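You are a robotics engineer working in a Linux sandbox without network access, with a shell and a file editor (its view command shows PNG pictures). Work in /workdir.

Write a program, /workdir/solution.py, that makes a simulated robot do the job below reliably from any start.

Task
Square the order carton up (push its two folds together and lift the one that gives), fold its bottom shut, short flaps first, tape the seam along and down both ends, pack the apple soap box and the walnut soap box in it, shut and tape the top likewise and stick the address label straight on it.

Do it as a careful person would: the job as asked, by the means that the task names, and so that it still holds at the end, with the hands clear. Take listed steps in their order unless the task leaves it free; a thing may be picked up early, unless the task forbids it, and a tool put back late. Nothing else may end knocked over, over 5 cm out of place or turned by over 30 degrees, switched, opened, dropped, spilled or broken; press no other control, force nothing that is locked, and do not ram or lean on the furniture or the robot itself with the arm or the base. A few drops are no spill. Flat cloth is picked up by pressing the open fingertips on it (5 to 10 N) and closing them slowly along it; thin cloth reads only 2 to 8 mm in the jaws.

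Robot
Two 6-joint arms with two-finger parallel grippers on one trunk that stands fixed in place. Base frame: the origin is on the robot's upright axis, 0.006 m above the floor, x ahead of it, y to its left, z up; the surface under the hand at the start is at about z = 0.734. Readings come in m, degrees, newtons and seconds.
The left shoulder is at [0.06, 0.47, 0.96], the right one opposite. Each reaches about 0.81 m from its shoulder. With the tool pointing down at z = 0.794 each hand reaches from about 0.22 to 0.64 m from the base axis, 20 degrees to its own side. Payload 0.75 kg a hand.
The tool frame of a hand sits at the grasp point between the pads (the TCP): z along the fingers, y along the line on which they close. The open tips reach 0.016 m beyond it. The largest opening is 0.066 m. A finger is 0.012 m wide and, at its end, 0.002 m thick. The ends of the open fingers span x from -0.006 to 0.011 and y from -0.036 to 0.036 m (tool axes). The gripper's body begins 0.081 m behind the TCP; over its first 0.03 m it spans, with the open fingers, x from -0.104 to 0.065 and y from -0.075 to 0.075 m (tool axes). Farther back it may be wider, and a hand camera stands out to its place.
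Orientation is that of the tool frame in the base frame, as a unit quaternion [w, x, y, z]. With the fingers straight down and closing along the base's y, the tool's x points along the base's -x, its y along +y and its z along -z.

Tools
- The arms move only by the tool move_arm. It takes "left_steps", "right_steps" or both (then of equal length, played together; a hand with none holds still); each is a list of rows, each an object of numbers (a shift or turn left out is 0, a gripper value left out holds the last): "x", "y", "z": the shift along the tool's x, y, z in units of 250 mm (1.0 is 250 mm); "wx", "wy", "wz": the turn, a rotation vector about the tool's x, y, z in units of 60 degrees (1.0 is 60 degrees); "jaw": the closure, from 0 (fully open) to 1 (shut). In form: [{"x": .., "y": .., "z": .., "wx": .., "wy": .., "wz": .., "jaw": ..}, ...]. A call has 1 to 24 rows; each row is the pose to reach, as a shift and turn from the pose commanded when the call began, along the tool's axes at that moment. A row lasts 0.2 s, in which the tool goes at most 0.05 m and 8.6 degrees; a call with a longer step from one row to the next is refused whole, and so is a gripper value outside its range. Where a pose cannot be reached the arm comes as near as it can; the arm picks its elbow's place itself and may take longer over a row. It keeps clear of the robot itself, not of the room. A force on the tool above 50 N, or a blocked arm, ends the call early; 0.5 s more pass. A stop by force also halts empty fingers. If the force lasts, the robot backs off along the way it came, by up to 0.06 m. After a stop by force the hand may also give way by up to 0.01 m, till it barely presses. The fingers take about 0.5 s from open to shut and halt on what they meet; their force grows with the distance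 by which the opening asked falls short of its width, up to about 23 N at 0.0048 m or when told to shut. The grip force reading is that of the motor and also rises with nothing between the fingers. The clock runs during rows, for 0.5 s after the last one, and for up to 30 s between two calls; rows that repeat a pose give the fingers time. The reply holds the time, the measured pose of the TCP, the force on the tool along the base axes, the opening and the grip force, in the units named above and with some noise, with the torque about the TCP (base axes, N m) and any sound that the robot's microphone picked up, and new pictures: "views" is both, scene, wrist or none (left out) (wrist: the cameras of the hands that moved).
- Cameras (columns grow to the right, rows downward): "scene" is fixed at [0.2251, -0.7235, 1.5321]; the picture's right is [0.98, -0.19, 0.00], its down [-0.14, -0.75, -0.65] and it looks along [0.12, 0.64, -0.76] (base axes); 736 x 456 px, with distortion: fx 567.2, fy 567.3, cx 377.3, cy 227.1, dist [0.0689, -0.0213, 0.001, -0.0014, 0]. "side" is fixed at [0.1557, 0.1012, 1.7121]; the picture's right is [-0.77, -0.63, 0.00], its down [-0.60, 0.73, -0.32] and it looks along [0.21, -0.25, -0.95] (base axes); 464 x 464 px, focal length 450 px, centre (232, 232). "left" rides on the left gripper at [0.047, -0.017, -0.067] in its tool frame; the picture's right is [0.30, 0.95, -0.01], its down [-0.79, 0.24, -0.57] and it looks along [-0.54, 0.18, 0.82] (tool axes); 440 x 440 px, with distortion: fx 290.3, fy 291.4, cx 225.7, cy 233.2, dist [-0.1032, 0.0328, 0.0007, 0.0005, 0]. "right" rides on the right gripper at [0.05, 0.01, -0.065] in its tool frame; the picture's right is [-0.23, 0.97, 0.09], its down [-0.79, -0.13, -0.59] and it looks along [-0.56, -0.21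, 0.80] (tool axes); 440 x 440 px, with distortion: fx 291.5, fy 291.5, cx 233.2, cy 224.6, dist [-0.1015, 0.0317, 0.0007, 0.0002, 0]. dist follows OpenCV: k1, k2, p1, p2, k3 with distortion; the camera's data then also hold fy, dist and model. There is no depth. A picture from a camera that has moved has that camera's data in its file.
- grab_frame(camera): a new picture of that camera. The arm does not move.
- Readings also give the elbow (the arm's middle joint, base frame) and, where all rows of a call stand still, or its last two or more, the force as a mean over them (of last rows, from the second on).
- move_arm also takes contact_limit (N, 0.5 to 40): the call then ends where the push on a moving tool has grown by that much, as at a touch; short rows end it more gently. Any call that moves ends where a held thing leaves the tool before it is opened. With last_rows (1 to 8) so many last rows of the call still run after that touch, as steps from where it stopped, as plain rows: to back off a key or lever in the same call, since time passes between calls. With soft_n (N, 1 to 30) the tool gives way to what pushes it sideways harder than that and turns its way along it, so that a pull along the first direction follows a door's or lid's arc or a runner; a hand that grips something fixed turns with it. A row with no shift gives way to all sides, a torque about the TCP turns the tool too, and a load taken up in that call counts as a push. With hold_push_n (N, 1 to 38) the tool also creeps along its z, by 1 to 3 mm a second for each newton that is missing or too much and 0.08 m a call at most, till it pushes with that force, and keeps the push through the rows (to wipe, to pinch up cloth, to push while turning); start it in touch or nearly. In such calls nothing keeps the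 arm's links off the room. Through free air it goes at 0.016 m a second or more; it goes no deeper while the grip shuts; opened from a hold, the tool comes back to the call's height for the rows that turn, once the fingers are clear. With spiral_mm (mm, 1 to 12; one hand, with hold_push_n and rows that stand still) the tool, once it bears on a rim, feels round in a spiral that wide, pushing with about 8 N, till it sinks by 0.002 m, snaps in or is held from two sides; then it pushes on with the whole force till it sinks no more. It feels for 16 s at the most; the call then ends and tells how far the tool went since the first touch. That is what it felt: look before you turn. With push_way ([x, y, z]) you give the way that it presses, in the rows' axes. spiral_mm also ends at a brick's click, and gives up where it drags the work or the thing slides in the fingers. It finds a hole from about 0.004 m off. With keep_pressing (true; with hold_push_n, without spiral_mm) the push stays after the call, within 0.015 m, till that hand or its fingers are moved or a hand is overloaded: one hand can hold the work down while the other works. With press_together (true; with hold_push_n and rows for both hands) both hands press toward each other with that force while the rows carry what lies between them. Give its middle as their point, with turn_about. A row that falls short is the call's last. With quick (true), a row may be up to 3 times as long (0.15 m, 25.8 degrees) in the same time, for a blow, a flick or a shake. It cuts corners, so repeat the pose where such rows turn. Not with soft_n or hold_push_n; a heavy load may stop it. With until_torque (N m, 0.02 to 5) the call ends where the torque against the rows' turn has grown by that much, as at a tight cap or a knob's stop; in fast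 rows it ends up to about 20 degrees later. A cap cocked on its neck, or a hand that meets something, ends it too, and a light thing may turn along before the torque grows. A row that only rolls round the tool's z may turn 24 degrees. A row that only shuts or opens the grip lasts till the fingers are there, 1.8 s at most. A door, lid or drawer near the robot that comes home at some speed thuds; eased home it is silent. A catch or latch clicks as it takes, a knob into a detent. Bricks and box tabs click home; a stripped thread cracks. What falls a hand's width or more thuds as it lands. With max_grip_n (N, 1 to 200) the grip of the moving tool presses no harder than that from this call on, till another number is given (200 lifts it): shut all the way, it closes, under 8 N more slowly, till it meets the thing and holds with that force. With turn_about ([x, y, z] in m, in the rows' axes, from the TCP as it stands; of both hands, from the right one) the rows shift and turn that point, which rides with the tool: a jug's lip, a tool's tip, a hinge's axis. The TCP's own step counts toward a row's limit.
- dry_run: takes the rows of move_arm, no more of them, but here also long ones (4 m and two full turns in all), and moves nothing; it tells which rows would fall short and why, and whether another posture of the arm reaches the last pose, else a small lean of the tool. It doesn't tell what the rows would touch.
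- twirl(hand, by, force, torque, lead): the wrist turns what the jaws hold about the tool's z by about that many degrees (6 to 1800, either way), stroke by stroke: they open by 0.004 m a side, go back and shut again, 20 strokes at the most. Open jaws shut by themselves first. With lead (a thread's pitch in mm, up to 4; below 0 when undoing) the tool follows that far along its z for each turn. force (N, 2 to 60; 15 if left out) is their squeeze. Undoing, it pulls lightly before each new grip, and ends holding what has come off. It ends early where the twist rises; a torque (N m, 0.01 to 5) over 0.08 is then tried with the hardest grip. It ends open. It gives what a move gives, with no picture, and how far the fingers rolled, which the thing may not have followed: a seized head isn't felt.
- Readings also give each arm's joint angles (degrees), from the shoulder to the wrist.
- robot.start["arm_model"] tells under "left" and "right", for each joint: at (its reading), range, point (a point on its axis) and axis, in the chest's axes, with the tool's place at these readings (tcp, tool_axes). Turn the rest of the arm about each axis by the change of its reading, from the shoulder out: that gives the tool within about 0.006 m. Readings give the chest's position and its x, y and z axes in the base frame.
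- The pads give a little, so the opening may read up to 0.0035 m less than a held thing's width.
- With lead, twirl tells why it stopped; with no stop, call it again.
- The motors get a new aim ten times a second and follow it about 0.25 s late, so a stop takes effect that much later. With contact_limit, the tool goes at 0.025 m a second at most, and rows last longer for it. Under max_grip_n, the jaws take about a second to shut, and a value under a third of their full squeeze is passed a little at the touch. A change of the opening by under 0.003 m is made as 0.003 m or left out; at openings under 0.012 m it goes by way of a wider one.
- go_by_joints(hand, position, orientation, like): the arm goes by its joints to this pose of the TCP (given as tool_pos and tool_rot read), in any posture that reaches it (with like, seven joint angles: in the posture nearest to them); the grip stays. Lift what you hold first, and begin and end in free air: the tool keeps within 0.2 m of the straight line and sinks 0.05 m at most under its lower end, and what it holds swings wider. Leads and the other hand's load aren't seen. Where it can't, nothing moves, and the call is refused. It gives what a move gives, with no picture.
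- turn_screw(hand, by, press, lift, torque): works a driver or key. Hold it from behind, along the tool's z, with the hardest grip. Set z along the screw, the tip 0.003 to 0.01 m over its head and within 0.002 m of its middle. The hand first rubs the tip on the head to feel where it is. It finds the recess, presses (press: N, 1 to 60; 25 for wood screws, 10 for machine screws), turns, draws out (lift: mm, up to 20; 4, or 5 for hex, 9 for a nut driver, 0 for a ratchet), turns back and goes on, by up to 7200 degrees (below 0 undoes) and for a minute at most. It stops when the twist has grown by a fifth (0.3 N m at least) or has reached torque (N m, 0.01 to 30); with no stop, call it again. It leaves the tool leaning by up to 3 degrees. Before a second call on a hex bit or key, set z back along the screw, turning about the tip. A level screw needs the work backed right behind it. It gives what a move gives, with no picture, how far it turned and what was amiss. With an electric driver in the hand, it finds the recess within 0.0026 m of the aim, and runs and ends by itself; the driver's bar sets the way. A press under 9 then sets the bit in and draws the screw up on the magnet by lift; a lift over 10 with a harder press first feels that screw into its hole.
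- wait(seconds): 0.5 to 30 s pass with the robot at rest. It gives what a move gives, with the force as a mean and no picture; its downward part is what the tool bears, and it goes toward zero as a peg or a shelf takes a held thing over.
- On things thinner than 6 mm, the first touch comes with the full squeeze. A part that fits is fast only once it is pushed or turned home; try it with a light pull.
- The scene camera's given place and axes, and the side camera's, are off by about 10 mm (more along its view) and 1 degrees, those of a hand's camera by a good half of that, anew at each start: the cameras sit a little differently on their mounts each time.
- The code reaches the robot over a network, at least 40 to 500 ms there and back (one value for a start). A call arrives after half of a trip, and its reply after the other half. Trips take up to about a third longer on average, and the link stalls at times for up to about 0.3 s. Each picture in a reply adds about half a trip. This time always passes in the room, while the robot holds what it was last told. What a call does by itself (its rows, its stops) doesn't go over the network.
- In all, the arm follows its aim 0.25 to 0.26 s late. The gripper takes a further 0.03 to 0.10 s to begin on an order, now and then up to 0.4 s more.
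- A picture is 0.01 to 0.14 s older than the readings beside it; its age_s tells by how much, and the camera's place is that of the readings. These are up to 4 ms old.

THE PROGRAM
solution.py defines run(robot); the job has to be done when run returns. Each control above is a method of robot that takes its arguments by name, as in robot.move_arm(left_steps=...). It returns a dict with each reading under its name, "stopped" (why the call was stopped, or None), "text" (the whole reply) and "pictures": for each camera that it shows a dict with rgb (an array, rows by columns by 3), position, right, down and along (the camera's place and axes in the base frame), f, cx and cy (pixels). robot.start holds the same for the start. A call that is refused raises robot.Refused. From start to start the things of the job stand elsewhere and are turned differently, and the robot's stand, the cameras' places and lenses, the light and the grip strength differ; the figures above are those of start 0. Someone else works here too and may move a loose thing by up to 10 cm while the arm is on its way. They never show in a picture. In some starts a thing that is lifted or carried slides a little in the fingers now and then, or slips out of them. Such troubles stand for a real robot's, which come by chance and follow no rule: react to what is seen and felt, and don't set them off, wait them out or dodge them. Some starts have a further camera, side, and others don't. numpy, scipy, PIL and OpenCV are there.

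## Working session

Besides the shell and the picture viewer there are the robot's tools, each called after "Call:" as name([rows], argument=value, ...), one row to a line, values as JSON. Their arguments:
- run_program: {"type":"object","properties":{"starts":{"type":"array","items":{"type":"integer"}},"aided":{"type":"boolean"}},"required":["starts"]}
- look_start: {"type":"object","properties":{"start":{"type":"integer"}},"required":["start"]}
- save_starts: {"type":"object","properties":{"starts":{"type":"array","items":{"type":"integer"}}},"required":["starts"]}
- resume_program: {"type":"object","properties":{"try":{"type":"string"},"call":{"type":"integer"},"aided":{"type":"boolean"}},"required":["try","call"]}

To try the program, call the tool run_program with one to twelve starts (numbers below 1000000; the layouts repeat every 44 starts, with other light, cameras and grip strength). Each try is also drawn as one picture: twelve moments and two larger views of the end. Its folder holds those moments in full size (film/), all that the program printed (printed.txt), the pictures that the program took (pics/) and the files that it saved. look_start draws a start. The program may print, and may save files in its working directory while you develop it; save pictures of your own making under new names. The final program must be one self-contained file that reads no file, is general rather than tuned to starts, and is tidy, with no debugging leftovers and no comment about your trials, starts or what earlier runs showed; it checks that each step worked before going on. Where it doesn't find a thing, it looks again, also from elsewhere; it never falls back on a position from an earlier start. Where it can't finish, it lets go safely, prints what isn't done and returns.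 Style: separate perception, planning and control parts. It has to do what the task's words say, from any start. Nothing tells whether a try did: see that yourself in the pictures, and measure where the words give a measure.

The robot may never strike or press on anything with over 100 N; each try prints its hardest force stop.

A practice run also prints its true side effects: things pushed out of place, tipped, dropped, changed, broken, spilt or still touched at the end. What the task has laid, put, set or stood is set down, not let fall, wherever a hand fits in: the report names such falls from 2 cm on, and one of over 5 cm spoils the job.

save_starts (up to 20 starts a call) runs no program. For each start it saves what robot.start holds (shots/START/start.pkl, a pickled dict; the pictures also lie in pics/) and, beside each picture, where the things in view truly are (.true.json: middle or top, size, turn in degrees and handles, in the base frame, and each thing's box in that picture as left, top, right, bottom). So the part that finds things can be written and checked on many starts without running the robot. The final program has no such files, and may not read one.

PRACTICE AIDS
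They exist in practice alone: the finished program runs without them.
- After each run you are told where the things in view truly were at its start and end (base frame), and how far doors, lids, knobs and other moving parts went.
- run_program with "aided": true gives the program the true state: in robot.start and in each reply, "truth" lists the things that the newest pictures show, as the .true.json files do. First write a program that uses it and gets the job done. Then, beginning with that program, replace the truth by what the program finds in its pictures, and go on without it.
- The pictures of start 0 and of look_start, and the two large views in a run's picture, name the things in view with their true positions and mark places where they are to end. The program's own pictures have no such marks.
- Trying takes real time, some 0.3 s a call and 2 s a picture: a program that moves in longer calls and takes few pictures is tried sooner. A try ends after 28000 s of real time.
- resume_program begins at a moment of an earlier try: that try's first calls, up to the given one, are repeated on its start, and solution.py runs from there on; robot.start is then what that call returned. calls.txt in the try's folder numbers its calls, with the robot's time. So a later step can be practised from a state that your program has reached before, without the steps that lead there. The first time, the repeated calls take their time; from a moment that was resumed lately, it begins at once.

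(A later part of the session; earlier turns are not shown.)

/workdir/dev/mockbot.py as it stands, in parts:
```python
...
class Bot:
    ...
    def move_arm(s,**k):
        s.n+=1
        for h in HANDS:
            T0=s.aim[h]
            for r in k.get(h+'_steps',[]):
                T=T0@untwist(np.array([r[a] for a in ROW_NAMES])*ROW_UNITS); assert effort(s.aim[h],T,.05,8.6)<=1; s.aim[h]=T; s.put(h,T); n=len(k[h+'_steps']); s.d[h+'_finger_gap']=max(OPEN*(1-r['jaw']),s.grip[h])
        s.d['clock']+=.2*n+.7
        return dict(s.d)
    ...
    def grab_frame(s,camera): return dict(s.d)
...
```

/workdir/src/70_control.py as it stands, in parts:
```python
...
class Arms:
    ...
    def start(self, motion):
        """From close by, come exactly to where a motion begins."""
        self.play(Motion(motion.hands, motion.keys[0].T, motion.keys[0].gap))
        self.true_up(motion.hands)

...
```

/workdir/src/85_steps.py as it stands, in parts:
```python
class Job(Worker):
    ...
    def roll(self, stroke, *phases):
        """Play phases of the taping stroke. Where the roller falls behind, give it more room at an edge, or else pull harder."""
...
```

Call:
resume_program(try="119_start2217", call=164, aided=true)

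```text
start 2217: the program ran to its end; ended at 338 s after 5 calls; force stops 0; side effects: order box left bottom is still touched; order box right bottom is still touched; order box back bottom is still touched; picture: runs/121_start2217/film.png
truly, at the start (base frame, m): order carton middle [0.428, -0.178, 0.739], turned -93.0 degrees; apple soap box middle [0.444, -0.005, 0.752], turned -174.0 degrees; order carton inside top [0.383, -0.176, 0.815], turned -93.0 degrees; walnut soap box middle [0.404, 0.181, 0.752], turned -25.0 degrees; address label middle [0.583, 0.079, 0.812], turned -94.0 degrees; order carton left bottom flap middle [0.344, -0.139, 0.745], turned to 0.0 degrees (shut 90.0, open 0.0); order carton front bottom flap middle [0.339, -0.174, 0.739], turned to 0.0 degrees (shut 90.0, open 0.0); order carton left wall middle [0.429, -0.143, 0.745], turned to 2.0 degrees (shut 90.0, open 0.0); order carton back bottom flap middle [0.332, -0.324, 0.748], turned to 0.0 degrees (shut 90.0, open 0.0); label feeder middle [0.609, 0.077, 0.774], turned -94.0 degrees; order carton left top flap middle [0.514, -0.147, 0.745], turned to 0.0 degrees (shut 90.0, open 0.0); order carton back wall middle [0.421, -0.328, 0.748], turned to 178.0 degrees (shut 90.0, open 0.0); order carton front top flap middle [0.517, -0.182, 0.739], turned to 0.0 degrees (shut 90.0, open 0.0); order carton right bottom flap middle [0.335, -0.359, 0.741], turned to -0.0 degrees (shut 90.0, open 0.0); order carton right wall middle [0.42, -0.363, 0.741], turned to 2.0 degrees (shut 90.0, open 0.0); order carton back top flap middle [0.51, -0.332, 0.748], turned to 0.0 degrees (shut 90.0, open 0.0)
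truly, at the end (base frame, m): order carton middle [0.306, -0.084, 0.96], turned -69.0 degrees; apple soap box middle [0.567, 0.383, 0.752], turned 141.0 degrees; order carton inside top [0.38, -0.057, 1.002], turned -69.0 degrees; walnut soap box middle [0.405, 0.304, 0.752], turned -26.0 degrees; address label middle [0.583, 0.079, 0.812], turned -94.0 degrees; order carton right bottom flap middle [0.412, -0.145, 0.964], turned to 159.5 degrees (shut 90.0, open 0.0); order carton left bottom flap middle [0.343, 0.035, 0.976], turned to 152.6 degrees (shut 90.0, open 0.0); order carton right wall middle [0.417, -0.156, 0.952], turned to 92.3 degrees (shut 90.0, open 0.0); order carton left wall middle [0.336, 0.051, 0.964], turned to 92.3 degrees (shut 90.0, open 0.0); order carton back wall middle [0.447, -0.022, 0.956], turned to 87.7 degrees (shut 90.0, open 0.0); order carton right top flap middle [0.413, -0.153, 0.867], turned to -0.0 degrees (shut 90.0, open 0.0); order carton left top flap middle [0.332, 0.055, 0.879], turned to 0.0 degrees (shut 90.0, open 0.0); order carton back bottom flap middle [0.451, -0.025, 1.044], turned to 0.4 degrees (shut 90.0, open 0.0); order carton front bottom flap middle [0.311, -0.087, 1.049], turned to 0.3 degrees (shut 90.0, open 0.0); order carton back top flap middle [0.442, -0.018, 0.867], turned to -0.3 degrees (shut 90.0, open 0.0); order carton front top flap middle [0.303, -0.08, 0.872], turned to 1.3 degrees (shut 90.0, open 0.0)
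truly, parts that move: order carton left bottom flap turns from 90 (shut) to 0 (open) degrees: 0 at the start, 0 to 155 on the way, 152.6 at the end; order carton front bottom flap turns from 90 (shut) to 0 (open) degrees: 0 at the start, 0 to 0.3 on the way, 0.3 at the end; order carton left wall turns from 90 (shut) to 0 (open) degrees: 2 at the start, 2 to 135 on the way, 92.3 at the end; order carton back bottom flap turns from 90 (shut) to 0 (open) degrees: 0 at the start, 0 to 0.4 on the way, 0.4 at the end; order carton left top flap turns from 90 (shut) to 0 (open) degrees: 0 at the start, 0 to 0 on the way, 0 at the end; order carton back wall turns from 90 (shut) to 0 (open) degrees: 178 at the start, 45 to 178 on the way, 87.7 at the end; order carton front top flap turns from 90 (shut) to 0 (open) degrees: 0 at the start, 0 to 1.3 on the way, 1.3 at the end; order carton right bottom flap turns from 90 (shut) to 0 (open) degrees: -0 at the start, -0 to 159.5 on the way, 159.5 at the end
start [0.3478, 0.0159, 0.8904] [9.4, -19.0, -1.6] [-0.7, 11.0, 0.1] 0.0143 None [('order carton', [0.309, -0.085, 0.866], None), ('left bottom flap', [0.345, 0.035, 0.879], 155.0)]
[[-0.92, -0.38, 0.01], [-0.38, 0.92, -0.07], [0.02, -0.07, -1.0]]
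up [0.346, 0.0173, 0.9878] [2.5, -5.6, -5.9] [-2.0, 8.6, -2.3] 0.0146 None [('order carton', [0.306, -0.084, 0.96], None), ('left bottom flap', [0.343, 0.035, 0.976], 152.6)]
```

```bash
cd /workdir && cat > solution.py <<'EOF'
import numpy as np
from scipy.spatial.transform import Rotation
def run(robot):
    def show(tag, r):
        p = robot.grab_frame(camera="scene"); q = robot.grab_frame(camera="left")
        T = {t['name'].replace('order carton ', ''): t for t in p['truth'] + q['truth']}
        print(tag, r['left_tool_pos'], r['left_wrist_force'], r['right_wrist_force'], r['left_finger_gap'], r.get('stopped'), [(n, T[n]['centre'], T[n].get('now')) for n in ('order carton', 'left bottom flap') if n in T])
    show('start', robot.start)
    R = {h: Rotation.from_quat(np.roll(robot.start[h + '_tool_rot'], -1)).as_matrix() for h in ('left', 'right')}
    d = np.subtract(robot.start['right_tool_pos'], robot.start['left_tool_pos']); d[2] = 0; d /= np.linalg.norm(d)
    way = [(a, 0) for a in np.linspace(0.004, 0.028, 7)] + [(0.028, z) for z in np.linspace(0.006, 0.1, 16)]
    rows = {h + '_steps': [dict(zip('xyz', ((s * a * d + [0, 0, z]) @ R[h] / 0.25).tolist())) for a, z in way] for h, s in zip(R, (1, -1))}
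    show('up', robot.move_arm(**rows))
EOF
```

```text
(no output)
```

Call:
resume_program(try="119_start2217", call=164, aided=true)

```text
start 2217: the program ran to its end; ended at 339 s after 5 calls; force stops 0; side effects: none; picture: runs/122_start2217/film.png
truly, at the start (base frame, m): order carton middle [0.428, -0.178, 0.739], turned -93.0 degrees; apple soap box middle [0.444, -0.005, 0.752], turned -174.0 degrees; order carton inside top [0.383, -0.176, 0.815], turned -93.0 degrees; walnut soap box middle [0.404, 0.181, 0.752], turned -25.0 degrees; address label middle [0.583, 0.079, 0.812], turned -94.0 degrees; order carton left bottom flap middle [0.344, -0.139, 0.745], turned to 0.0 degrees (shut 90.0, open 0.0); order carton front bottom flap middle [0.339, -0.174, 0.739], turned to 0.0 degrees (shut 90.0, open 0.0); order carton left wall middle [0.429, -0.143, 0.745], turned to 2.0 degrees (shut 90.0, open 0.0); order carton back bottom flap middle [0.332, -0.324, 0.748], turned to 0.0 degrees (shut 90.0, open 0.0); label feeder middle [0.609, 0.077, 0.774], turned -94.0 degrees; order carton left top flap middle [0.514, -0.147, 0.745], turned to 0.0 degrees (shut 90.0, open 0.0); order carton back wall middle [0.421, -0.328, 0.748], turned to 178.0 degrees (shut 90.0, open 0.0); order carton front top flap middle [0.517, -0.182, 0.739], turned to 0.0 degrees (shut 90.0, open 0.0); order carton right bottom flap middle [0.335, -0.359, 0.741], turned to -0.0 degrees (shut 90.0, open 0.0); order carton right wall middle [0.42, -0.363, 0.741], turned to 2.0 degrees (shut 90.0, open 0.0); order carton back top flap middle [0.51, -0.332, 0.748], turned to 0.0 degrees (shut 90.0, open 0.0)
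truly, at the end (base frame, m): order carton middle [0.324, -0.104, 0.863], turned -69.0 degrees; apple soap box middle [0.567, 0.383, 0.752], turned 141.0 degrees; order carton inside top [0.395, -0.076, 0.908], turned -69.0 degrees; walnut soap box middle [0.405, 0.304, 0.752], turned -26.0 degrees; address label middle [0.583, 0.079, 0.812], turned -94.0 degrees; order carton right bottom flap middle [0.422, -0.144, 0.91], turned to 89.6 degrees (shut 90.0, open 0.0); order carton left bottom flap middle [0.369, -0.006, 0.912], turned to 86.6 degrees (shut 90.0, open 0.0); order carton back bottom flap middle [0.466, -0.046, 0.952], turned to 0.3 degrees (shut 90.0, open 0.0); order carton front bottom flap middle [0.324, -0.104, 0.952], turned to 0.3 degrees (shut 90.0, open 0.0); order carton right wall middle [0.436, -0.179, 0.863], turned to 90.6 degrees (shut 90.0, open 0.0); order carton left wall middle [0.354, 0.029, 0.863], turned to 90.6 degrees (shut 90.0, open 0.0); order carton back wall middle [0.466, -0.046, 0.863], turned to 89.4 degrees (shut 90.0, open 0.0); order carton right top flap middle [0.436, -0.179, 0.778], turned to -0.0 degrees (shut 90.0, open 0.0); order carton back top flap middle [0.466, -0.046, 0.775], turned to 0.0 degrees (shut 90.0, open 0.0); order carton left top flap middle [0.354, 0.029, 0.778], turned to 0.0 degrees (shut 90.0, open 0.0); order carton front top flap middle [0.325, -0.104, 0.775], turned to 0.9 degrees (shut 90.0, open 0.0)
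truly, parts that move: order carton left bottom flap turns from 90 (shut) to 0 (open) degrees: 0 at the start, 0 to 155 on the way, 86.6 at the end; order carton front bottom flap turns from 90 (shut) to 0 (open) degrees: 0 at the start, 0 to 0.3 on the way, 0.3 at the end; order carton left wall turns from 90 (shut) to 0 (open) degrees: 2 at the start, 2 to 91.8 on the way, 90.6 at the end; order carton back bottom flap turns from 90 (shut) to 0 (open) degrees: 0 at the start, 0 to 0.3 on the way, 0.3 at the end; order carton left top flap turns from 90 (shut) to 0 (open) degrees: 0 at the start, 0 to 0 on the way, 0 at the end; order carton back wall turns from 90 (shut) to 0 (open) degrees: 178 at the start, 88.2 to 178 on the way, 89.4 at the end; order carton front top flap turns from 90 (shut) to 0 (open) degrees: 0 at the start, 0 to 1.3 on the way, 0.9 at the end; order carton right bottom flap turns from 90 (shut) to 0 (open) degrees: -0 at the start, -0 to 156.1 on the way, 89.6 at the end
start [0.3478, 0.0159, 0.8904] [9.4, -19.0, -1.6] [-0.7, 11.0, 0.1] 0.0143 None [('order carton', [0.309, -0.085, 0.866], None), ('left bottom flap', [0.345, 0.035, 0.879], 155.0)]
up [0.3632, -0.0006, 0.9997] [-5.3, 9.9, -4.4] [0.9, 0.6, -3.3] 0.016 None [('order carton', [0.324, -0.104, 0.863], None), ('left bottom flap', [0.369, -0.006, 0.912], 86.6)]
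```

Call:
resume_program(try="119_start2217", call=165, aided=true)

```text
start 2217: the program ran to its end; ended at 343 s after 5 calls; force stops 0; side effects: none; picture: runs/123_start2217/film.png
truly, at the start (base frame, m): order carton middle [0.428, -0.178, 0.739], turned -93.0 degrees; apple soap box middle [0.444, -0.005, 0.752], turned -174.0 degrees; order carton inside top [0.383, -0.176, 0.815], turned -93.0 degrees; walnut soap box middle [0.404, 0.181, 0.752], turned -25.0 degrees; address label middle [0.583, 0.079, 0.812], turned -94.0 degrees; order carton left bottom flap middle [0.344, -0.139, 0.745], turned to 0.0 degrees (shut 90.0, open 0.0); order carton front bottom flap middle [0.339, -0.174, 0.739], turned to 0.0 degrees (shut 90.0, open 0.0); order carton left wall middle [0.429, -0.143, 0.745], turned to 2.0 degrees (shut 90.0, open 0.0); order carton back bottom flap middle [0.332, -0.324, 0.748], turned to 0.0 degrees (shut 90.0, open 0.0); label feeder middle [0.609, 0.077, 0.774], turned -94.0 degrees; order carton left top flap middle [0.514, -0.147, 0.745], turned to 0.0 degrees (shut 90.0, open 0.0); order carton back wall middle [0.421, -0.328, 0.748], turned to 178.0 degrees (shut 90.0, open 0.0); order carton front top flap middle [0.517, -0.182, 0.739], turned to 0.0 degrees (shut 90.0, open 0.0); order carton right bottom flap middle [0.335, -0.359, 0.741], turned to -0.0 degrees (shut 90.0, open 0.0); order carton right wall middle [0.42, -0.363, 0.741], turned to 2.0 degrees (shut 90.0, open 0.0); order carton back top flap middle [0.51, -0.332, 0.748], turned to 0.0 degrees (shut 90.0, open 0.0)
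truly, at the end (base frame, m): order carton middle [0.324, -0.103, 0.863], turned -69.0 degrees; apple soap box middle [0.567, 0.383, 0.752], turned 141.0 degrees; order carton inside top [0.395, -0.075, 0.908], turned -69.0 degrees; walnut soap box middle [0.405, 0.304, 0.752], turned -26.0 degrees; address label middle [0.583, 0.079, 0.812], turned -94.0 degrees; order carton right bottom flap middle [0.422, -0.143, 0.907], turned to 94.4 degrees (shut 90.0, open 0.0); order carton left bottom flap middle [0.368, -0.006, 0.909], turned to 92.4 degrees (shut 90.0, open 0.0); order carton back bottom flap middle [0.466, -0.046, 0.952], turned to 0.3 degrees (shut 90.0, open 0.0); order carton front bottom flap middle [0.324, -0.103, 0.952], turned to 0.3 degrees (shut 90.0, open 0.0); order carton right wall middle [0.436, -0.178, 0.863], turned to 90.3 degrees (shut 90.0, open 0.0); order carton left wall middle [0.354, 0.03, 0.863], turned to 90.3 degrees (shut 90.0, open 0.0); order carton back wall middle [0.466, -0.046, 0.863], turned to 89.7 degrees (shut 90.0, open 0.0); order carton right top flap middle [0.436, -0.179, 0.778], turned to -0.0 degrees (shut 90.0, open 0.0); order carton back top flap middle [0.466, -0.046, 0.775], turned to 0.0 degrees (shut 90.0, open 0.0); order carton left top flap middle [0.354, 0.03, 0.778], turned to 0.0 degrees (shut 90.0, open 0.0); order carton front top flap middle [0.324, -0.102, 0.775], turned to 0.7 degrees (shut 90.0, open 0.0)
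truly, parts that move: order carton left bottom flap turns from 90 (shut) to 0 (open) degrees: 0 at the start, 0 to 155 on the way, 92.4 at the end; order carton front bottom flap turns from 90 (shut) to 0 (open) degrees: 0 at the start, 0 to 0.3 on the way, 0.3 at the end; order carton left wall turns from 90 (shut) to 0 (open) degrees: 2 at the start, 2 to 91.8 on the way, 90.3 at the end; order carton back bottom flap turns from 90 (shut) to 0 (open) degrees: 0 at the start, 0 to 0.3 on the way, 0.3 at the end; order carton left top flap turns from 90 (shut) to 0 (open) degrees: 0 at the start, 0 to 0 on the way, 0 at the end; order carton back wall turns from 90 (shut) to 0 (open) degrees: 178 at the start, 88.2 to 178 on the way, 89.7 at the end; order carton front top flap turns from 90 (shut) to 0 (open) degrees: 0 at the start, 0 to 1.3 on the way, 0.7 at the end; order carton right bottom flap turns from 90 (shut) to 0 (open) degrees: -0 at the start, -0 to 156.1 on the way, 94.4 at the end
start [0.3478, 0.0159, 0.8903] [9.5, -18.8, -1.6] [-1.8, 12.9, 0.5] 0.0143 None [('order carton', [0.309, -0.085, 0.866], None), ('left bottom flap', [0.345, 0.035, 0.879], 155.0)]
up [0.3636, -0.0008, 0.9999] [-6.9, 10.5, -4.0] [1.1, 1.3, -2.4] 0.016 None [('order carton', [0.324, -0.103, 0.863], None), ('left bottom flap', [0.368, -0.006, 0.909], 92.4)]
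```

```bash
cd /workdir && cat > solution.py <<'EOF'
import numpy as np
from scipy.spatial.transform import Rotation
def run(robot):
    def show(tag, r):
        p = robot.grab_frame(camera="scene"); q = robot.grab_frame(camera="left")
        T = {t['name'].replace('order carton ', ''): t for t in p['truth'] + q['truth']}
        print(tag, r['left_tool_pos'], r['left_finger_gap'], r.get('stopped'), [(T[n]['centre'], T[n].get('now')) for n in ('order carton', 'left bottom flap') if n in T])
    show('start', robot.start)
    R = {h: Rotation.from_quat(np.roll(robot.start[h + '_tool_rot'], -1)).as_matrix() for h in ('left', 'right')}
    d = np.subtract(robot.start['right_tool_pos'], robot.start['left_tool_pos']); d[2] = 0; d /= np.linalg.norm(d)
    for a, z in ((0.018, 0.008), (0.007, 0.014), (0.003, 0.02), (0, 0.02), (0, 0.04)):
        rows = {h + '_steps': [dict(zip('xyz', (k / 3 * (s * a * d + [0, 0, z]) @ R[h] / 0.25).tolist())) for k in (1, 2, 3)] for h, s in zip(R, (1, -1))}
        show('up', robot.move_arm(**rows))
EOF
```

```text
(no output)
```

Call:
resume_program(try="119_start2217", call=165, aided=true)

```text
start 2217: the program ran to its end; ended at 346 s after 17 calls; force stops 0; side effects: none; picture: runs/124_start2217/film.png
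truly, at the start (base frame, m): order carton middle [0.428, -0.178, 0.739], turned -93.0 degrees; apple soap box middle [0.444, -0.005, 0.752], turned -174.0 degrees; order carton inside top [0.383, -0.176, 0.815], turned -93.0 degrees; walnut soap box middle [0.404, 0.181, 0.752], turned -25.0 degrees; address label middle [0.583, 0.079, 0.812], turned -94.0 degrees; order carton left bottom flap middle [0.344, -0.139, 0.745], turned to 0.0 degrees (shut 90.0, open 0.0); order carton front bottom flap middle [0.339, -0.174, 0.739], turned to 0.0 degrees (shut 90.0, open 0.0); order carton left wall middle [0.429, -0.143, 0.745], turned to 2.0 degrees (shut 90.0, open 0.0); order carton back bottom flap middle [0.332, -0.324, 0.748], turned to 0.0 degrees (shut 90.0, open 0.0); label feeder middle [0.609, 0.077, 0.774], turned -94.0 degrees; order carton left top flap middle [0.514, -0.147, 0.745], turned to 0.0 degrees (shut 90.0, open 0.0); order carton back wall middle [0.421, -0.328, 0.748], turned to 178.0 degrees (shut 90.0, open 0.0); order carton front top flap middle [0.517, -0.182, 0.739], turned to 0.0 degrees (shut 90.0, open 0.0); order carton right bottom flap middle [0.335, -0.359, 0.741], turned to -0.0 degrees (shut 90.0, open 0.0); order carton right wall middle [0.42, -0.363, 0.741], turned to 2.0 degrees (shut 90.0, open 0.0); order carton back top flap middle [0.51, -0.332, 0.748], turned to 0.0 degrees (shut 90.0, open 0.0)
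truly, at the end (base frame, m): order carton middle [0.323, -0.103, 0.863], turned -68.0 degrees; apple soap box middle [0.567, 0.383, 0.752], turned 141.0 degrees; order carton inside top [0.394, -0.074, 0.908], turned -68.0 degrees; walnut soap box middle [0.405, 0.304, 0.752], turned -26.0 degrees; address label middle [0.583, 0.079, 0.812], turned -94.0 degrees; order carton right bottom flap middle [0.422, -0.143, 0.907], turned to 94.1 degrees (shut 90.0, open 0.0); order carton left bottom flap middle [0.367, -0.007, 0.909], turned to 92.4 degrees (shut 90.0, open 0.0); order carton back bottom flap middle [0.466, -0.047, 0.952], turned to 0.3 degrees (shut 90.0, open 0.0); order carton front bottom flap middle [0.323, -0.103, 0.952], turned to 0.3 degrees (shut 90.0, open 0.0); order carton right wall middle [0.436, -0.179, 0.863], turned to 89.5 degrees (shut 90.0, open 0.0); order carton left wall middle [0.353, 0.029, 0.863], turned to 89.5 degrees (shut 90.0, open 0.0); order carton back wall middle [0.466, -0.047, 0.863], turned to 90.5 degrees (shut 90.0, open 0.0); order carton right top flap middle [0.436, -0.179, 0.778], turned to -0.0 degrees (shut 90.0, open 0.0); order carton back top flap middle [0.465, -0.047, 0.775], turned to 0.4 degrees (shut 90.0, open 0.0); order carton left top flap middle [0.353, 0.029, 0.778], turned to 0.0 degrees (shut 90.0, open 0.0); order carton front top flap middle [0.323, -0.103, 0.775], turned to 1.2 degrees (shut 90.0, open 0.0)
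truly, parts that move: order carton left bottom flap turns from 90 (shut) to 0 (open) degrees: 0 at the start, 0 to 155 on the way, 92.4 at the end; order carton front bottom flap turns from 90 (shut) to 0 (open) degrees: 0 at the start, 0 to 0.3 on the way, 0.3 at the end; order carton left wall turns from 90 (shut) to 0 (open) degrees: 2 at the start, 2 to 91.8 on the way, 89.5 at the end; order carton back bottom flap turns from 90 (shut) to 0 (open) degrees: 0 at the start, 0 to 0.3 on the way, 0.3 at the end; order carton left top flap turns from 90 (shut) to 0 (open) degrees: 0 at the start, 0 to 0 on the way, 0 at the end; order carton back wall turns from 90 (shut) to 0 (open) degrees: 178 at the start, 88.2 to 178 on the way, 90.5 at the end; order carton front top flap turns from 90 (shut) to 0 (open) degrees: 0 at the start, 0 to 1.3 on the way, 1.2 at the end; order carton right bottom flap turns from 90 (shut) to 0 (open) degrees: -0 at the start, -0 to 156.9 on the way, 94.1 at the end
start [0.3478, 0.0159, 0.8903] 0.0143 None [([0.309, -0.085, 0.866], None), ([0.345, 0.035, 0.879], 155.0)]
up [0.3557, 0.0058, 0.9088] 0.0156 None [([0.315, -0.089, 0.877], None), ([0.353, 0.025, 0.897], 146.6)]
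up [0.3596, 0.0006, 0.9235] 0.0158 None [([0.319, -0.097, 0.863], None), ([0.363, 0.0, 0.9], 104.9)]
up [0.3628, -0.0008, 0.9417] 0.016 None [([0.323, -0.103, 0.863], None), ([0.367, -0.006, 0.909], 92.4)]
up [0.3627, -0.0011, 0.9616] 0.016 None [([0.323, -0.103, 0.863], None), ([0.367, -0.007, 0.909], 92.4)]
up [0.3626, -0.0002, 1.0017] 0.016 None [([0.323, -0.103, 0.863], None), ([0.367, -0.007, 0.909], 92.4)]
```

```bash
cd /workdir && cat > solution.py <<'EOF'
import numpy as np
from scipy.spatial.transform import Rotation
def run(robot):
    def show(tag, r):
        p = robot.grab_frame(camera="scene"); q = robot.grab_frame(camera="left")
        T = {t['name'].replace('order carton ', ''): t for t in p['truth'] + q['truth']}
        print(tag, r['left_tool_pos'], r['left_finger_gap'], r.get('stopped'), [(T[n]['centre'], T[n].get('now')) for n in ('order carton', 'left bottom flap') if n in T])
    H = ('left', 'right'); r = robot.start
    R = {h: Rotation.from_quat(np.roll(r[h + '_tool_rot'], -1)).as_matrix() for h in H}; P = {h: np.array(r[h + '_tool_pos']) for h in H}
    d = P['right'] - P['left']; d[2] = 0; d /= np.linalg.norm(d); mid = (P['right'] + P['left']) / 2; R0, P0 = dict(R), dict(P)
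    print(P, [R[h][:, 2].round(2) for h in H])
    half = np.linalg.norm(P['right'] - P['left']) / 2; deep = (mid - [0.3478, 0.0159, 0]) @ d + 0.008
    print(half, deep)
    def to(a, z, upright):
        rows = {}
        for h, s in zip(H, (-1, 1)):
            p = np.r_[(mid + s * a * d)[:2], z]; ax = np.cross(R0[h][:, 2], [0, 0, -1]); Rn = Rotation.from_rotvec(ax * 0.88 * upright).as_matrix() @ R0[h]
            v = np.r_[(p - P[h]) @ R[h] / 0.25, Rotation.from_matrix(R[h].T @ Rn).as_rotvec() / (np.pi / 3)]
            rows[h + '_steps'] = [dict(zip(('x', 'y', 'z', 'wx', 'wy', 'wz'), (v * k / 5).tolist())) for k in range(1, 6)]; P[h], R[h] = p, Rn
        show('to', robot.move_arm(**rows))
    way = [(half, 0.93, 0), (half + 0.003, 0.912, 0.4), (half + 0.015, 0.9, 0.9), (deep, 0.89, 1)]
    for w in way + way[-2::-1] + [(half, 0.99, 0)]: to(*w)
EOF
```

```text
(no output)
```

Call:
resume_program(try="119_start2217", call=166, aided=true)

```text
start 2217: the program ran to its end; ended at 357 s after 24 calls; force stops 0; side effects: none; picture: runs/125_start2217/film.png
truly, at the start (base frame, m): order carton middle [0.428, -0.178, 0.739], turned -93.0 degrees; apple soap box middle [0.444, -0.005, 0.752], turned -174.0 degrees; order carton inside top [0.383, -0.176, 0.815], turned -93.0 degrees; walnut soap box middle [0.404, 0.181, 0.752], turned -25.0 degrees; address label middle [0.583, 0.079, 0.812], turned -94.0 degrees; order carton left bottom flap middle [0.344, -0.139, 0.745], turned to 0.0 degrees (shut 90.0, open 0.0); order carton front bottom flap middle [0.339, -0.174, 0.739], turned to 0.0 degrees (shut 90.0, open 0.0); order carton left wall middle [0.429, -0.143, 0.745], turned to 2.0 degrees (shut 90.0, open 0.0); order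 carton back bottom flap middle [0.332, -0.324, 0.748], turned to 0.0 degrees (shut 90.0, open 0.0); label feeder middle [0.609, 0.077, 0.774], turned -94.0 degrees; order carton left top flap middle [0.514, -0.147, 0.745], turned to 0.0 degrees (shut 90.0, open 0.0); order carton back wall middle [0.421, -0.328, 0.748], turned to 178.0 degrees (shut 90.0, open 0.0); order carton front top flap middle [0.517, -0.182, 0.739], turned to 0.0 degrees (shut 90.0, open 0.0); order carton right bottom flap middle [0.335, -0.359, 0.741], turned to -0.0 degrees (shut 90.0, open 0.0); order carton right wall middle [0.42, -0.363, 0.741], turned to 2.0 degrees (shut 90.0, open 0.0); order carton back top flap middle [0.51, -0.332, 0.748], turned to 0.0 degrees (shut 90.0, open 0.0)
truly, at the end (base frame, m): order carton middle [0.32, -0.084, 0.863], turned -66.0 degrees; apple soap box middle [0.567, 0.383, 0.752], turned 141.0 degrees; order carton inside top [0.39, -0.053, 0.908], turned -66.0 degrees; walnut soap box middle [0.405, 0.304, 0.752], turned -26.0 degrees; address label middle [0.583, 0.079, 0.812], turned -94.0 degrees; order carton left bottom flap middle [0.361, 0.012, 0.909], turned to 92.3 degrees (shut 90.0, open 0.0); order carton right bottom flap middle [0.422, -0.122, 0.908], turned to 93.1 degrees (shut 90.0, open 0.0); order carton front bottom flap middle [0.32, -0.084, 0.952], turned to 0.3 degrees (shut 90.0, open 0.0); order carton back bottom flap middle [0.462, -0.025, 0.952], turned to -0.0 degrees (shut 90.0, open 0.0); order carton left wall middle [0.346, 0.048, 0.863], turned to 88.6 degrees (shut 90.0, open 0.0); order carton right wall middle [0.436, -0.157, 0.863], turned to 88.6 degrees (shut 90.0, open 0.0); order carton back wall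 middle [0.462, -0.025, 0.863], turned to 91.4 degrees (shut 90.0, open 0.0); order carton left top flap middle [0.346, 0.048, 0.778], turned to 0.0 degrees (shut 90.0, open 0.0); order carton right top flap middle [0.436, -0.157, 0.778], turned to 0.4 degrees (shut 90.0, open 0.0); order carton front top flap middle [0.32, -0.084, 0.775], turned to -0.4 degrees (shut 90.0, open 0.0); order carton back top flap middle [0.462, -0.025, 0.775], turned to -0.2 degrees (shut 90.0, open 0.0)
truly, parts that move: order carton left bottom flap turns from 90 (shut) to 0 (open) degrees: 0 at the start, 0 to 153 on the way, 92.3 at the end; order carton front bottom flap turns from 90 (shut) to 0 (open) degrees: 0 at the start, 0 to 0.3 on the way, 0.3 at the end; order carton left wall turns from 90 (shut) to 0 (open) degrees: 2 at the start, 2 to 90.6 on the way, 88.6 at the end; order carton back bottom flap turns from 90 (shut) to 0 (open) degrees: 0 at the start, 0 to 0 on the way, -0 at the end; order carton left top flap turns from 90 (shut) to 0 (open) degrees: 0 at the start, 0 to 0 on the way, 0 at the end; order carton back wall turns from 90 (shut) to 0 (open) degrees: 178 at the start, 89.4 to 178 on the way, 91.4 at the end; order carton front top flap turns from 90 (shut) to 0 (open) degrees: 0 at the start, -1.2 to 0.3 on the way, -0.4 at the end; order carton right bottom flap turns from 90 (shut) to 0 (open) degrees: -0 at the start, -0 to 138.5 on the way, 93.1 at the end
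{'left': array([ 0.3622, -0.0051,  0.996 ]), 'right': array([ 0.4075, -0.1133,  0.9936])} [array([ 0.14, -0.36, -0.92]), array([-0.13,  0.33, -0.94])]
0.058662360163907475 0.09158201832077445
to [0.3644, -0.0054, 0.9521] 0.016 None [([0.319, -0.09, 0.884], None), ([0.363, 0.005, 0.93], 116.9)]
to [0.3629, -0.0029, 0.9292] 0.0158 None [([0.321, -0.091, 0.874], None), ([0.361, 0.01, 0.909], 123.0)]
to [0.3577, 0.0062, 0.9178] 0.0156 None [([0.319, -0.085, 0.872], None), ([0.356, 0.022, 0.901], 135.8)]
to [0.3503, 0.0194, 0.8947] 0.0152 None [([0.315, -0.081, 0.864], None), ([0.348, 0.036, 0.879], 153.0)]
to [0.3579, 0.0075, 0.9169] 0.016 None [([0.32, -0.083, 0.872], None), ([0.356, 0.023, 0.9], 135.8)]
to [0.3631, -0.003, 0.9166] 0.016 None [([0.32, -0.084, 0.863], None), ([0.36, 0.015, 0.896], 111.2)]
to [0.3638, -0.0061, 0.9348] 0.016 None [([0.32, -0.084, 0.863], None), ([0.361, 0.012, 0.909], 92.3)]
to [0.3626, -0.0043, 0.9892] 0.016 None [([0.32, -0.084, 0.863], None), ([0.361, 0.012, 0.909], 92.3)]
```

```bash
cd /workdir; cp -r src /tmp/src_119; cat dev/sub.py; grep -n "Carton(" src/*.py; grep -n "\.route(\|\.travel(" src/*.py dev/mock*.py; cat src/68_places.py
```

```text
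def sub(f,a,b):
    import glob
    f=glob.glob('/workdir/src/%s*'%f)[0] if str(f).isdigit() else f
    s=open(f).read(); assert s.count(a)==1,(f,a,s.count(a)); open(f,'w').write(s.replace(a,b))
def cut(f,a,b,new):
    "replace from marker a up to (not incl.) marker b"
    import glob
    f=glob.glob('/workdir/src/%s*'%f)[0] if str(f).isdigit() else f
    s=open(f).read(); assert s.count(a)==1,(f,a,s.count(a)); i=s.index(a); j=len(s) if b is None else s.index(b,i+1); open(f,'w').write(s[:i]+new+s[j:])
src/40_things.py:51:class Carton(Thing):
src/40_things.py:109:class LyingCarton(Carton):
src/68_places.py:31:    goals = [Carton(lying.x, lying.y + far, lying.yaw + 180 + turn, lying.table) for far, turn in ((0, 0), (0.04, 5))]
src/68_places.py:49:    if room_from(Carton(0.32, -0.04, 95, feeder.table), [feeder.solids()]) < 0.008:
src/68_places.py:151:    return Carton(carton.x, carton.y, carton.yaw, carton.table).changed(below=90.0, corner=180 - carton.corner)
src/80_job.py:9:    "carton": (LyingCarton(0.39, -0.13, -90, TABLE_GUESS), (0.22, 0.3), (42, 3.5), 0.012),
src/85_steps.py:151:            self.turn_carton(FOLDING_STATION, Carton(0, 0, 0, carton.table), STANDING_UP)
src/80_job.py:39:            path = self.planner.route(hand, q, max(gap, self.arms.gap[hand]))
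src/80_job.py:40:            self.arms.travel(hand, path, gap, 0.6 if len(self.arms.load[hand].half) else 1.0)


# ======================================================================================
# Planning: where things are to be
# ======================================================================================

LOOSE = ("gun", *Soap.tints)
WORK_AREA = Boxes.spanning((0.2, 0.54, -0.27, 0.15, 0, 0.19), (0.2, 0.48, -0.38, 0.23, 0, 0.04))


def room_from(thing, zones):
    return min(thing.solids().clearance(zone, 0.07).min() for zone in zones)


def squaring_places(planner, carton):
    """Places for the flat carton, the most promising first."""
    needs = Boxes.spanning((-0.2, -0.11, -0.08, 0.03, 0, 0.1), (0.26, 0.35, -0.04, 0.04, 0, 0.15), (-0.13, 0.26, -0.13, 0.13, 0, 0.15))
    goals = [carton.changed(x=x, y=y, yaw=yaw)
             for x, y, yaw in product(np.arange(0.3, 0.5, 0.02), np.arange(-0.26, 0.05, 0.02), (-87, -78))]
    T, furniture = np.array([goal.T for goal in goals]), planner.furniture(["carton"])
    costs = sum(weight * (0.02 - needs[k:k + 1].at(T).clearance(furniture, 0.02)) for k, weight in enumerate((15, 40, 60)))
    costs += 25 * np.maximum(np.linalg.norm((T @ [-LENGTH / 2, 0, 0, 1])[:, :2] - Arm("left").shoulder[:2], axis=1) - 0.6, 0)
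    costs += [3 * apart(goal, carton) + 0.5 * softness(goal) + 200 * max(0.07 - planner.on_table(goal.walls()[:, :3, 3]), 0)
              for goal in goals]
    return [carton] + [goals[k] for k in np.argsort(costs)[:50]]


def can_stand_up(planner, carton, shift=0.0):
    """Can the carton be stood up when it lies squared, and so much farther to the left?"""
    lying = carton.moved(-shift * carton.T[:3, 0]).changed(corner=carton.corner if carton.corner > 60 else 85)
    goals = [Carton(lying.x, lying.y + far, lying.yaw + 180 + turn, lying.table) for far, turn in ((0, 0), (0.04, 5))]
    return bool(planner.best_on("carton", lying, goal=goals, **STANDING_UP))


def shoving_plan(planner, carton):
    """A motion that brings the lying carton to where it can be stood up, if there is one."""
    for far in sorted(np.arange(-0.07, 0.22, 0.02), key=abs):
        if all(can_stand_up(planner, carton, far + off) for off in (-0.01, 0.01)):
            hand, spot = "right" if far > 0 else "left", (np.sign(far) * (LENGTH / 2 + 0.008), 0, 0.04)
            motion = planner.best_on("carton", carton, hand=[hand], spot=[spot], way=[-far * carton.T[:3, 0]], gap=[OPEN], **SHOVING)
            if motion:
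                return motion
    return None


def nudging_plan(planner, feeder):
    """Where the feeder leaves no room for packing: a motion that pushes it back a little by its corner."""
    corner = (0.051, -0.041, 0.028)
    if room_from(Carton(0.32, -0.04, 95, feeder.table), [feeder.solids()]) < 0.008:
        way = 0.032 * level(feeder.place - apply(feeder.T, corner))
        return planner.best_on("feeder", feeder, hand=HANDS, spot=[corner], way=[way], gap=[0.022], **SHOVING)
    return None


def squaring_plan(planner, carton):
    """The motions that slide the flat carton to a good place, if need be, and square it up there. Where one slide
    doesn't do, it is just a slide or a shove toward such a place."""
    def slide(goal):
        return planner.best_on("carton", carton, goal=[goal], **SLIDING_FLAT)

    def afterward(goal):
        """The cost of standing the carton up, which squaring will have drawn some centimetres to the right."""
        return next((cost for cost, shifts in ((0, (-0.06, -0.025)), (0.8, (-0.01, 0.01)), (1.5, (0.04, 0.06)), (3, (-0.07, -0.05)))
                     if all(can_stand_up(planner, goal, shift) for shift in shifts)), 6)

    plans, good, as_good_as_there = {}, [], 0.011 * bool(planner.best_on("carton", carton, **SQUARING))
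    for goal in squaring_places(planner, carton):
        motions = [planner.best_on("carton", goal.moved(off * Y), **SQUARING) for off in (-0.004, 0.012)]
        if all(motions) and apart(goal, carton) > as_good_as_there:
            good.append(goal)
            motions.insert(0, slide(goal))
        if all(motions):
            plans[motions[-2].cost + motions[-1].cost + 1.6 * (goal in good) + afterward(goal.moved(0 * X, -3))] = motions
        if len(good) == 16 or min(plans, default=np.inf) < (6.4, 8, 8, 11)[min(len(good), 3)]:
            break
    if plans:
        return plans[min(plans)]
    for part, goal in product((0.5, 0.25), good[:4]):
        motion = slide(carton.moved(part * (goal.place - carton.place), part * (goal.yaw - carton.yaw)))
        if motion:
            return [motion]
    hand = "right" if carton.y < -0.15 else "left"
    spot = apply(inverse(carton.T), carton.sides()[HANDS.index(hand)]) * (1.04, 0, 0) + 0.004 * UP
    shoves = planner.options("carton", carton, hand=[hand], spot=[spot], way=[0.07 * Arm(hand).sign * Y], gap=[OPEN], **SHOVING)
    return [planner.choose("get the carton to where it can be squared up", shoves, ("carton", *HANDS))]


def well_placed(planner, name, thing, zones, margin):
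    """Is a loose thing clear of the zones and the work area, and can it be taken from there when it is needed?"""
    area = WORK_AREA.at(pose([thing.table * UP]))
    taking = dict(TAKING_GUN, lean=[42]) if name == "gun" else TAKING_SOAP
    return room_from(thing, (area, *zones)) > margin and bool(planner.keeping_clear(area[:1]).best_on(name, thing, margin, **taking))


def free_places(planner, name):
    """Places on the table for a loose thing, the nearest first."""
    thing, furniture = planner.things[name], planner.furniture([name])
    if name == "gun":
        places = [thing.moved(by, turn) for *by, turn in product(spread(0.12, 0.02), np.arange(-0.16, 0.03, 0.02), spread(30, 15))]
    else:
        places = [thing.changed(x=x, y=y, yaw=thing.yaw + turn)
                  for x, y, turn in product(np.arange(0.28, 0.58, 0.04), np.arange(0.07, 0.4, 0.04), spread(90, 45))]
    for place in sorted(places, key=partial(apart, thing)):
        if room_from(place, [furniture]) > 0.025 and planner.on_table(apply(place.T, place.hold)) > 0.055:
            yield place.changed(cost=2 * apart(thing, place))


def close_to(thing):
    places = [thing.moved(by, turn) for *by, turn in product(spread(0.015, 0.015), spread(0.015, 0.015), spread(10, 10))]
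    return [place.changed(cost=30 * apart(thing, place)) for place in places]


def moving_plan(planner, name, goals):
    """A motion that brings a loose thing to one of the goals, if there is one. The tape gun stays on the table."""
    thing, goals, skill = planner.things[name], list(goals), MOVING_GUN if name == "gun" else MOVING_SOAP
    for hand in skill["hand"]:
        grasps = planner.feasible(planner.options(name, thing, **dict(skill, hand=[hand], goal=[thing])), (name, *HANDS))
        for grasp in sorted(grasps, key=lambda grasp: grasp.cost)[:6]:
            choices = dict(only(grasp.choice), goal=goals, height=skill["height"] + [0.045, 0.09] * (name != "gun"))
            motion = planner.best_on(name, thing, make=moving, **choices)
            if motion:
                return motion
    return None


def tidying_plans(planner, zones):
    """Gives names of loose things that are not well placed, with motions, or None, that would help: first those that
    bring them to a good place, then those that bring, push or drag them to where the left hand can get at them."""
    def in_the_open(soap):
        return planner.best_on(name, soap, 0.012, goal=[soap], **MOVING_SOAP_PLAINLY)

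    def within_reach(soap):
        return planner.best_on(name, soap, 0.008, goal=[soap], **dict(MOVING_SOAP, hand=["left"]))

    astray = [name for name, thing in planner.things.items() if name in LOOSE and not well_placed(planner, name, thing, zones, 0.01)]
    soaps = {name: planner.things[name] for name in astray if name != "gun"}
    for margin, name in product((0.024, 0.014), sorted(astray, key=lambda name: -planner.things[name].y)):
        good = list(islice((place for place in free_places(planner, name) if well_placed(planner, name, place, zones, margin)), 48))
        yield name, moving_plan(planner, name, good[::1 + len(good) // 17])
    for name, soap in soaps.items():
        nearer = (place for place in free_places(planner, name) if (place.place - soap.place) @ heading(140) > 0.05)
        yield name, moving_plan(planner, name, islice(filter(in_the_open, nearer), 16))
    for handy, (skill, step), (name, soap) in product((in_the_open, within_reach), ((PUSHING, 90), (DRAGGING, 15)), soaps.items()):
        goals = (soap.moved(far * heading(soap.yaw + way)) for far in (0.03, 0.06, 0.1, 0.15) for way in range(0, 360, step))
        motions = (planner.best_on(name, soap, goal=[goal], **skill) for goal in goals if planner.on_table(goal.place) > 0.04)
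        if not handy(soap):
            yield name, next((motion for motion in motions if motion and handy(motion.choice["goal"])), None)


def flipped(carton):
    return Carton(carton.x, carton.y, carton.yaw, carton.table).changed(below=90.0, corner=180 - carton.corner)


def flipping_in_place(carton, **how):
    return handling(carton, goal=flipped(carton), **how)


class Station:
    """A place for the carton at which certain motions can be done. It lies round about x, y and the seam's azimuth."""

    def __init__(self, x, y, azimuth, *skills):
        self.usual, self.skills = np.array([x, y, azimuth]), skills

    def cost(self, planner, carton, skills=None):
        planner, total = planner.given(carton=carton), 0.0
        for skill in skills or self.skills:
            name = "feeder" if skill is TAKING_LABEL else "carton"
            motion = planner.best_on(name, planner.things[name], **skill)
            if not motion:
                return np.inf
            total += motion.cost
        return total

    def find(self, planner, carton, after, way):
        """The best place to which the carton can be brought this way, or else one part of the way to it; after is its
        shape from then on."""
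        offsets = np.array(list(product(spread(0.1, 0.025), spread(0.1, 0.025), spread(16, 8))))
        now, furniture = np.r_[carton.middle[:2, 3], azimuth(seam_of(carton)[1])], planner.furniture(["carton"])

        def goal(k, part=1.0):
            return after.changed(**dict(zip(("x", "y", "yaw"), now + part * (self.usual + offsets[k] - now))))

        @lru_cache(None)
        def roughly(k):
            there = goal(k)
            room, inside = there.solids().clearance(furniture, 0.05), planner.on_table(there.walls()[:, :3, 3])
            cost = np.linalg.norm(offsets[k] / (0.06, 0.04, 14)) + 30 * (0.05 - room) + 60 * max(0.025 - inside, 0)
            return np.inf if room < 0.012 or inside < -0.025 else cost

        @lru_cache(None)
        def closely(k):
            cost = roughly(k) + (roughly(k) < np.inf and 0.5 * self.cost(planner, goal(k)))
            os.environ.get("WHY") and D("  station", goal(k).place[:2], goal(k).yaw, cost, WHYST(self, planner, carton, goal(k), way))  #D
            return cost

        for part in (1.0, 0.6, 0.3, 0.0):
            places = (k for k in sorted(range(len(offsets)), key=roughly) if closely(k) < np.inf)
            costs = ((closely(k) + 0.5 * self.cost(planner, carton, [dict(way, goal=[goal(k, part)])]), k) for k in places)
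            found = list(islice((entry for entry in costs if entry[0] < np.inf), 3))
            if found:
                return goal(min(found)[1], part)
        raise Trouble("no place to work on the carton")


FOLDING_STATION = Station(0.39, -0.05, 112, FOLDING[SHORT])
TAPING_STATION = Station(0.42, -0.095, 138, dict(TAPING, held=[HeldGun(49)], first=[90], last=[28]), HOLDING_ASTRIDE, HOLDING_ASIDE)
SHUTTING_STATION = Station(*TAPING_STATION.usual, *TAPING_STATION.skills, *(FOLDING[flap,] for flap in LONG))
FLIPPING_STATION = Station(0.39, -0.055, 100, dict(LIFTING, make=flipping_in_place, turn=(180, -180)))
PACKING_STATION = Station(0.37, -0.02, 108, *(dict(PACKING, hand=["left"], slot=[slot]) for slot in (-1, 1)))
LABEL_STATION = Station(0.38, -0.13, 140, TAKING_LABEL, *(dict(LAYING_LABEL, grip=[label_grip(-50, roll)]) for roll in (1, -1)))
```

```bash
cd /workdir && cat dev/mock.py; grep -n "def boxes" -A16 src/20_robot.py; grep -n "def finger_wedges" -B22 -A10 src/20_robot.py
```

```text
from mockbot import *
from multiprocessing import Pool
import traceback,lib
LL=pickle.load(open('/workdir/dev/layouts.pkl','rb'))
class MJob(Job):
    def look(s,*h,**k): return []
    def view(s,c,*a,**k): return Job.view(s,c,*a,**k) if a else None
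    def track(s,name,*h,**e): s.things[name]=s.things[name].changed(**e); return s.things[name]
    def survey(s):
        for n in SEARCHES: s.things[n]=SEARCHES[n][0].changed(**dict(zip(('x','y','yaw','table'),LL[s.s][n])))
        s.planner.table_edge=pose((min(t.solids().corners()[...,0].min() for t in s.things.values())-.01,0,0)); s.park(*HANDS)
exec(open('/workdir/dev/mock_more.py').read())
def one(a):
    s,first,last=a; L=[]; t0=time.time(); lib.D=lambda *x:L.append(' '.join(str(list(y.values()) if isinstance(y,dict) else np.round(y,2) if isinstance(y,(float,list,np.ndarray)) else y) for y in x))
    if first:
        try: j=pickle.load(open(f'/tmp/mock_{s}_{first}.pkl','rb'))
        except FileNotFoundError: return f'{s} no state'
    else: j=MJob(Bot(s)); j.s=s
    j.carried=getattr(j,"carried",{})
    try:
        for k,(w,step) in list(enumerate(j.steps()))[first:last]:
            import os
            if os.path.exists(f'/tmp/mock_{s}_{k+1}.pkl'): os.remove(f'/tmp/mock_{s}_{k+1}.pkl')
            step(); pickle.dump(j,open(f'/tmp/mock_{s}_{k+1}.pkl','wb'))
    except Trouble as e: L.append('TROUBLE %d '%k+str(e)); pickle.dump(j,open(f'/tmp/fail_{s}.pkl','wb'))
    except Exception: L.append(traceback.format_exc())
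    if os.environ.get('G'): L=[l for l in L if re.search(os.environ['G']+'|TROUBLE|Trace',l)]
    return f'{s:2d} {j.robot.d["clock"]:.0f}s cpu{time.time()-t0:.0f} '+' | '.join(L).replace("'","").replace('np.float64','')
if __name__=='__main__':
    import os; first,last=map(int,sys.argv[1:3])
    for r in Pool(2).imap(one,[(s,first,last) for s in (list(map(int,sys.argv[3:])) or range(40))]): print(r)
98:    def boxes(self, q, gap, tips=True, load=Boxes()):
99-        """The arm as boxes; load is what it carries, in the tool's frame."""
100-        F = self.links(q)
101-        boxes = (HAND_BOXES + finger_boxes(gap, tips) + load).at(F[..., 4, :, :])
102-        for i, link in enumerate(LINK_BOXES):
103-            boxes = boxes + link.at(F[..., i, :, :])
104-        return boxes
14-OPEN = 0.066
15-
16-LINK_BOXES = (Boxes.spanning((-0.02, 0.02, -0.045, 0.045, 0.08, 0.31), (0, 0.085, -0.055, 0.055, 0.275, 0.325)),
17-              Boxes.spanning((-0.022, 0.022, -0.05, 0.05, -0.02, 0.07), (-0.022, 0.022, -0.022, 0.022, 0.07, 0.2)),
18-              Boxes.spanning((-0.038, 0.02, -0.032, 0.032, -0.1, 0.018)),
19-              Boxes.spanning((-0.038, 0.02, -0.026, 0.026, 0, 0.07)))
20-HAND_BOXES = Boxes.spanning((-0.037, 0.017, -0.018, 0.018, -0.145, -0.1),  # motor
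21-                            (-0.017, 0.024, -0.075, 0.075, -0.107, -0.081),  # rail
22-                            (-0.114, -0.062, -0.022, 0.022, -0.145, -0.1),  # block on the back
23-                            (-0.07, -0.03, -0.015, 0.015, -0.143, -0.12),  # its bracket
24-                            (0.024, 0.065, -0.028, 0.028, -0.09, -0.055))  # camera
25-FINGER_BOXES = Boxes.spanning((-0.03, 0.03, 0.01, 0.036, -0.081, -0.04), (-0.023, 0.023, 0.006, 0.025, -0.04, -0.022),
26-                              (-0.016, 0.016, 0.003, 0.016, -0.022, -0.004), (-0.009, 0.009, 0, 0.006, -0.004, TIP))
27-STAND = Boxes.spanning((-0.3, 0.195, -0.58, 0.58, 0.795, 0.835), (-0.3, -0.17, -0.05, 0.05, 0.83, 1.7),
28-                       (-0.05, 0.14, 0.405, 0.535, 0.83, 0.95), (-0.05, 0.14, -0.535, -0.405, 0.83, 0.95))
29-
30-
31-def finger_boxes(gap, tips=True):
32-    finger = FINGER_BOXES[:4 if tips else 2].at(pose(np.multiply.outer(gap, Y / 2)))
33-    return finger + finger.at(np.diag([-1.0, -1, 1, 1]))
34-
35-
36:def finger_wedges(gap):
37-    """The corners of a snug hull round each finger, in the tool's frame."""
38-    return np.array([[(x * wide + 0.0015, s * (gap / 2 + y), z) for wide, ys, z in
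39-                      ((0.0055, (-0.002, 0.005), TIP + 0.003), (0.036, (0.005, 0.04), -0.055)) for x in (-1, 1) for y in ys]
40-                     for s in (-1, 1)])
41-
42-
43-class Arm:
44-    """Kinematics of one arm in terms of its joint readings, corrected by what calibration has found."""
45-
46-    def __init__(self, hand):
```

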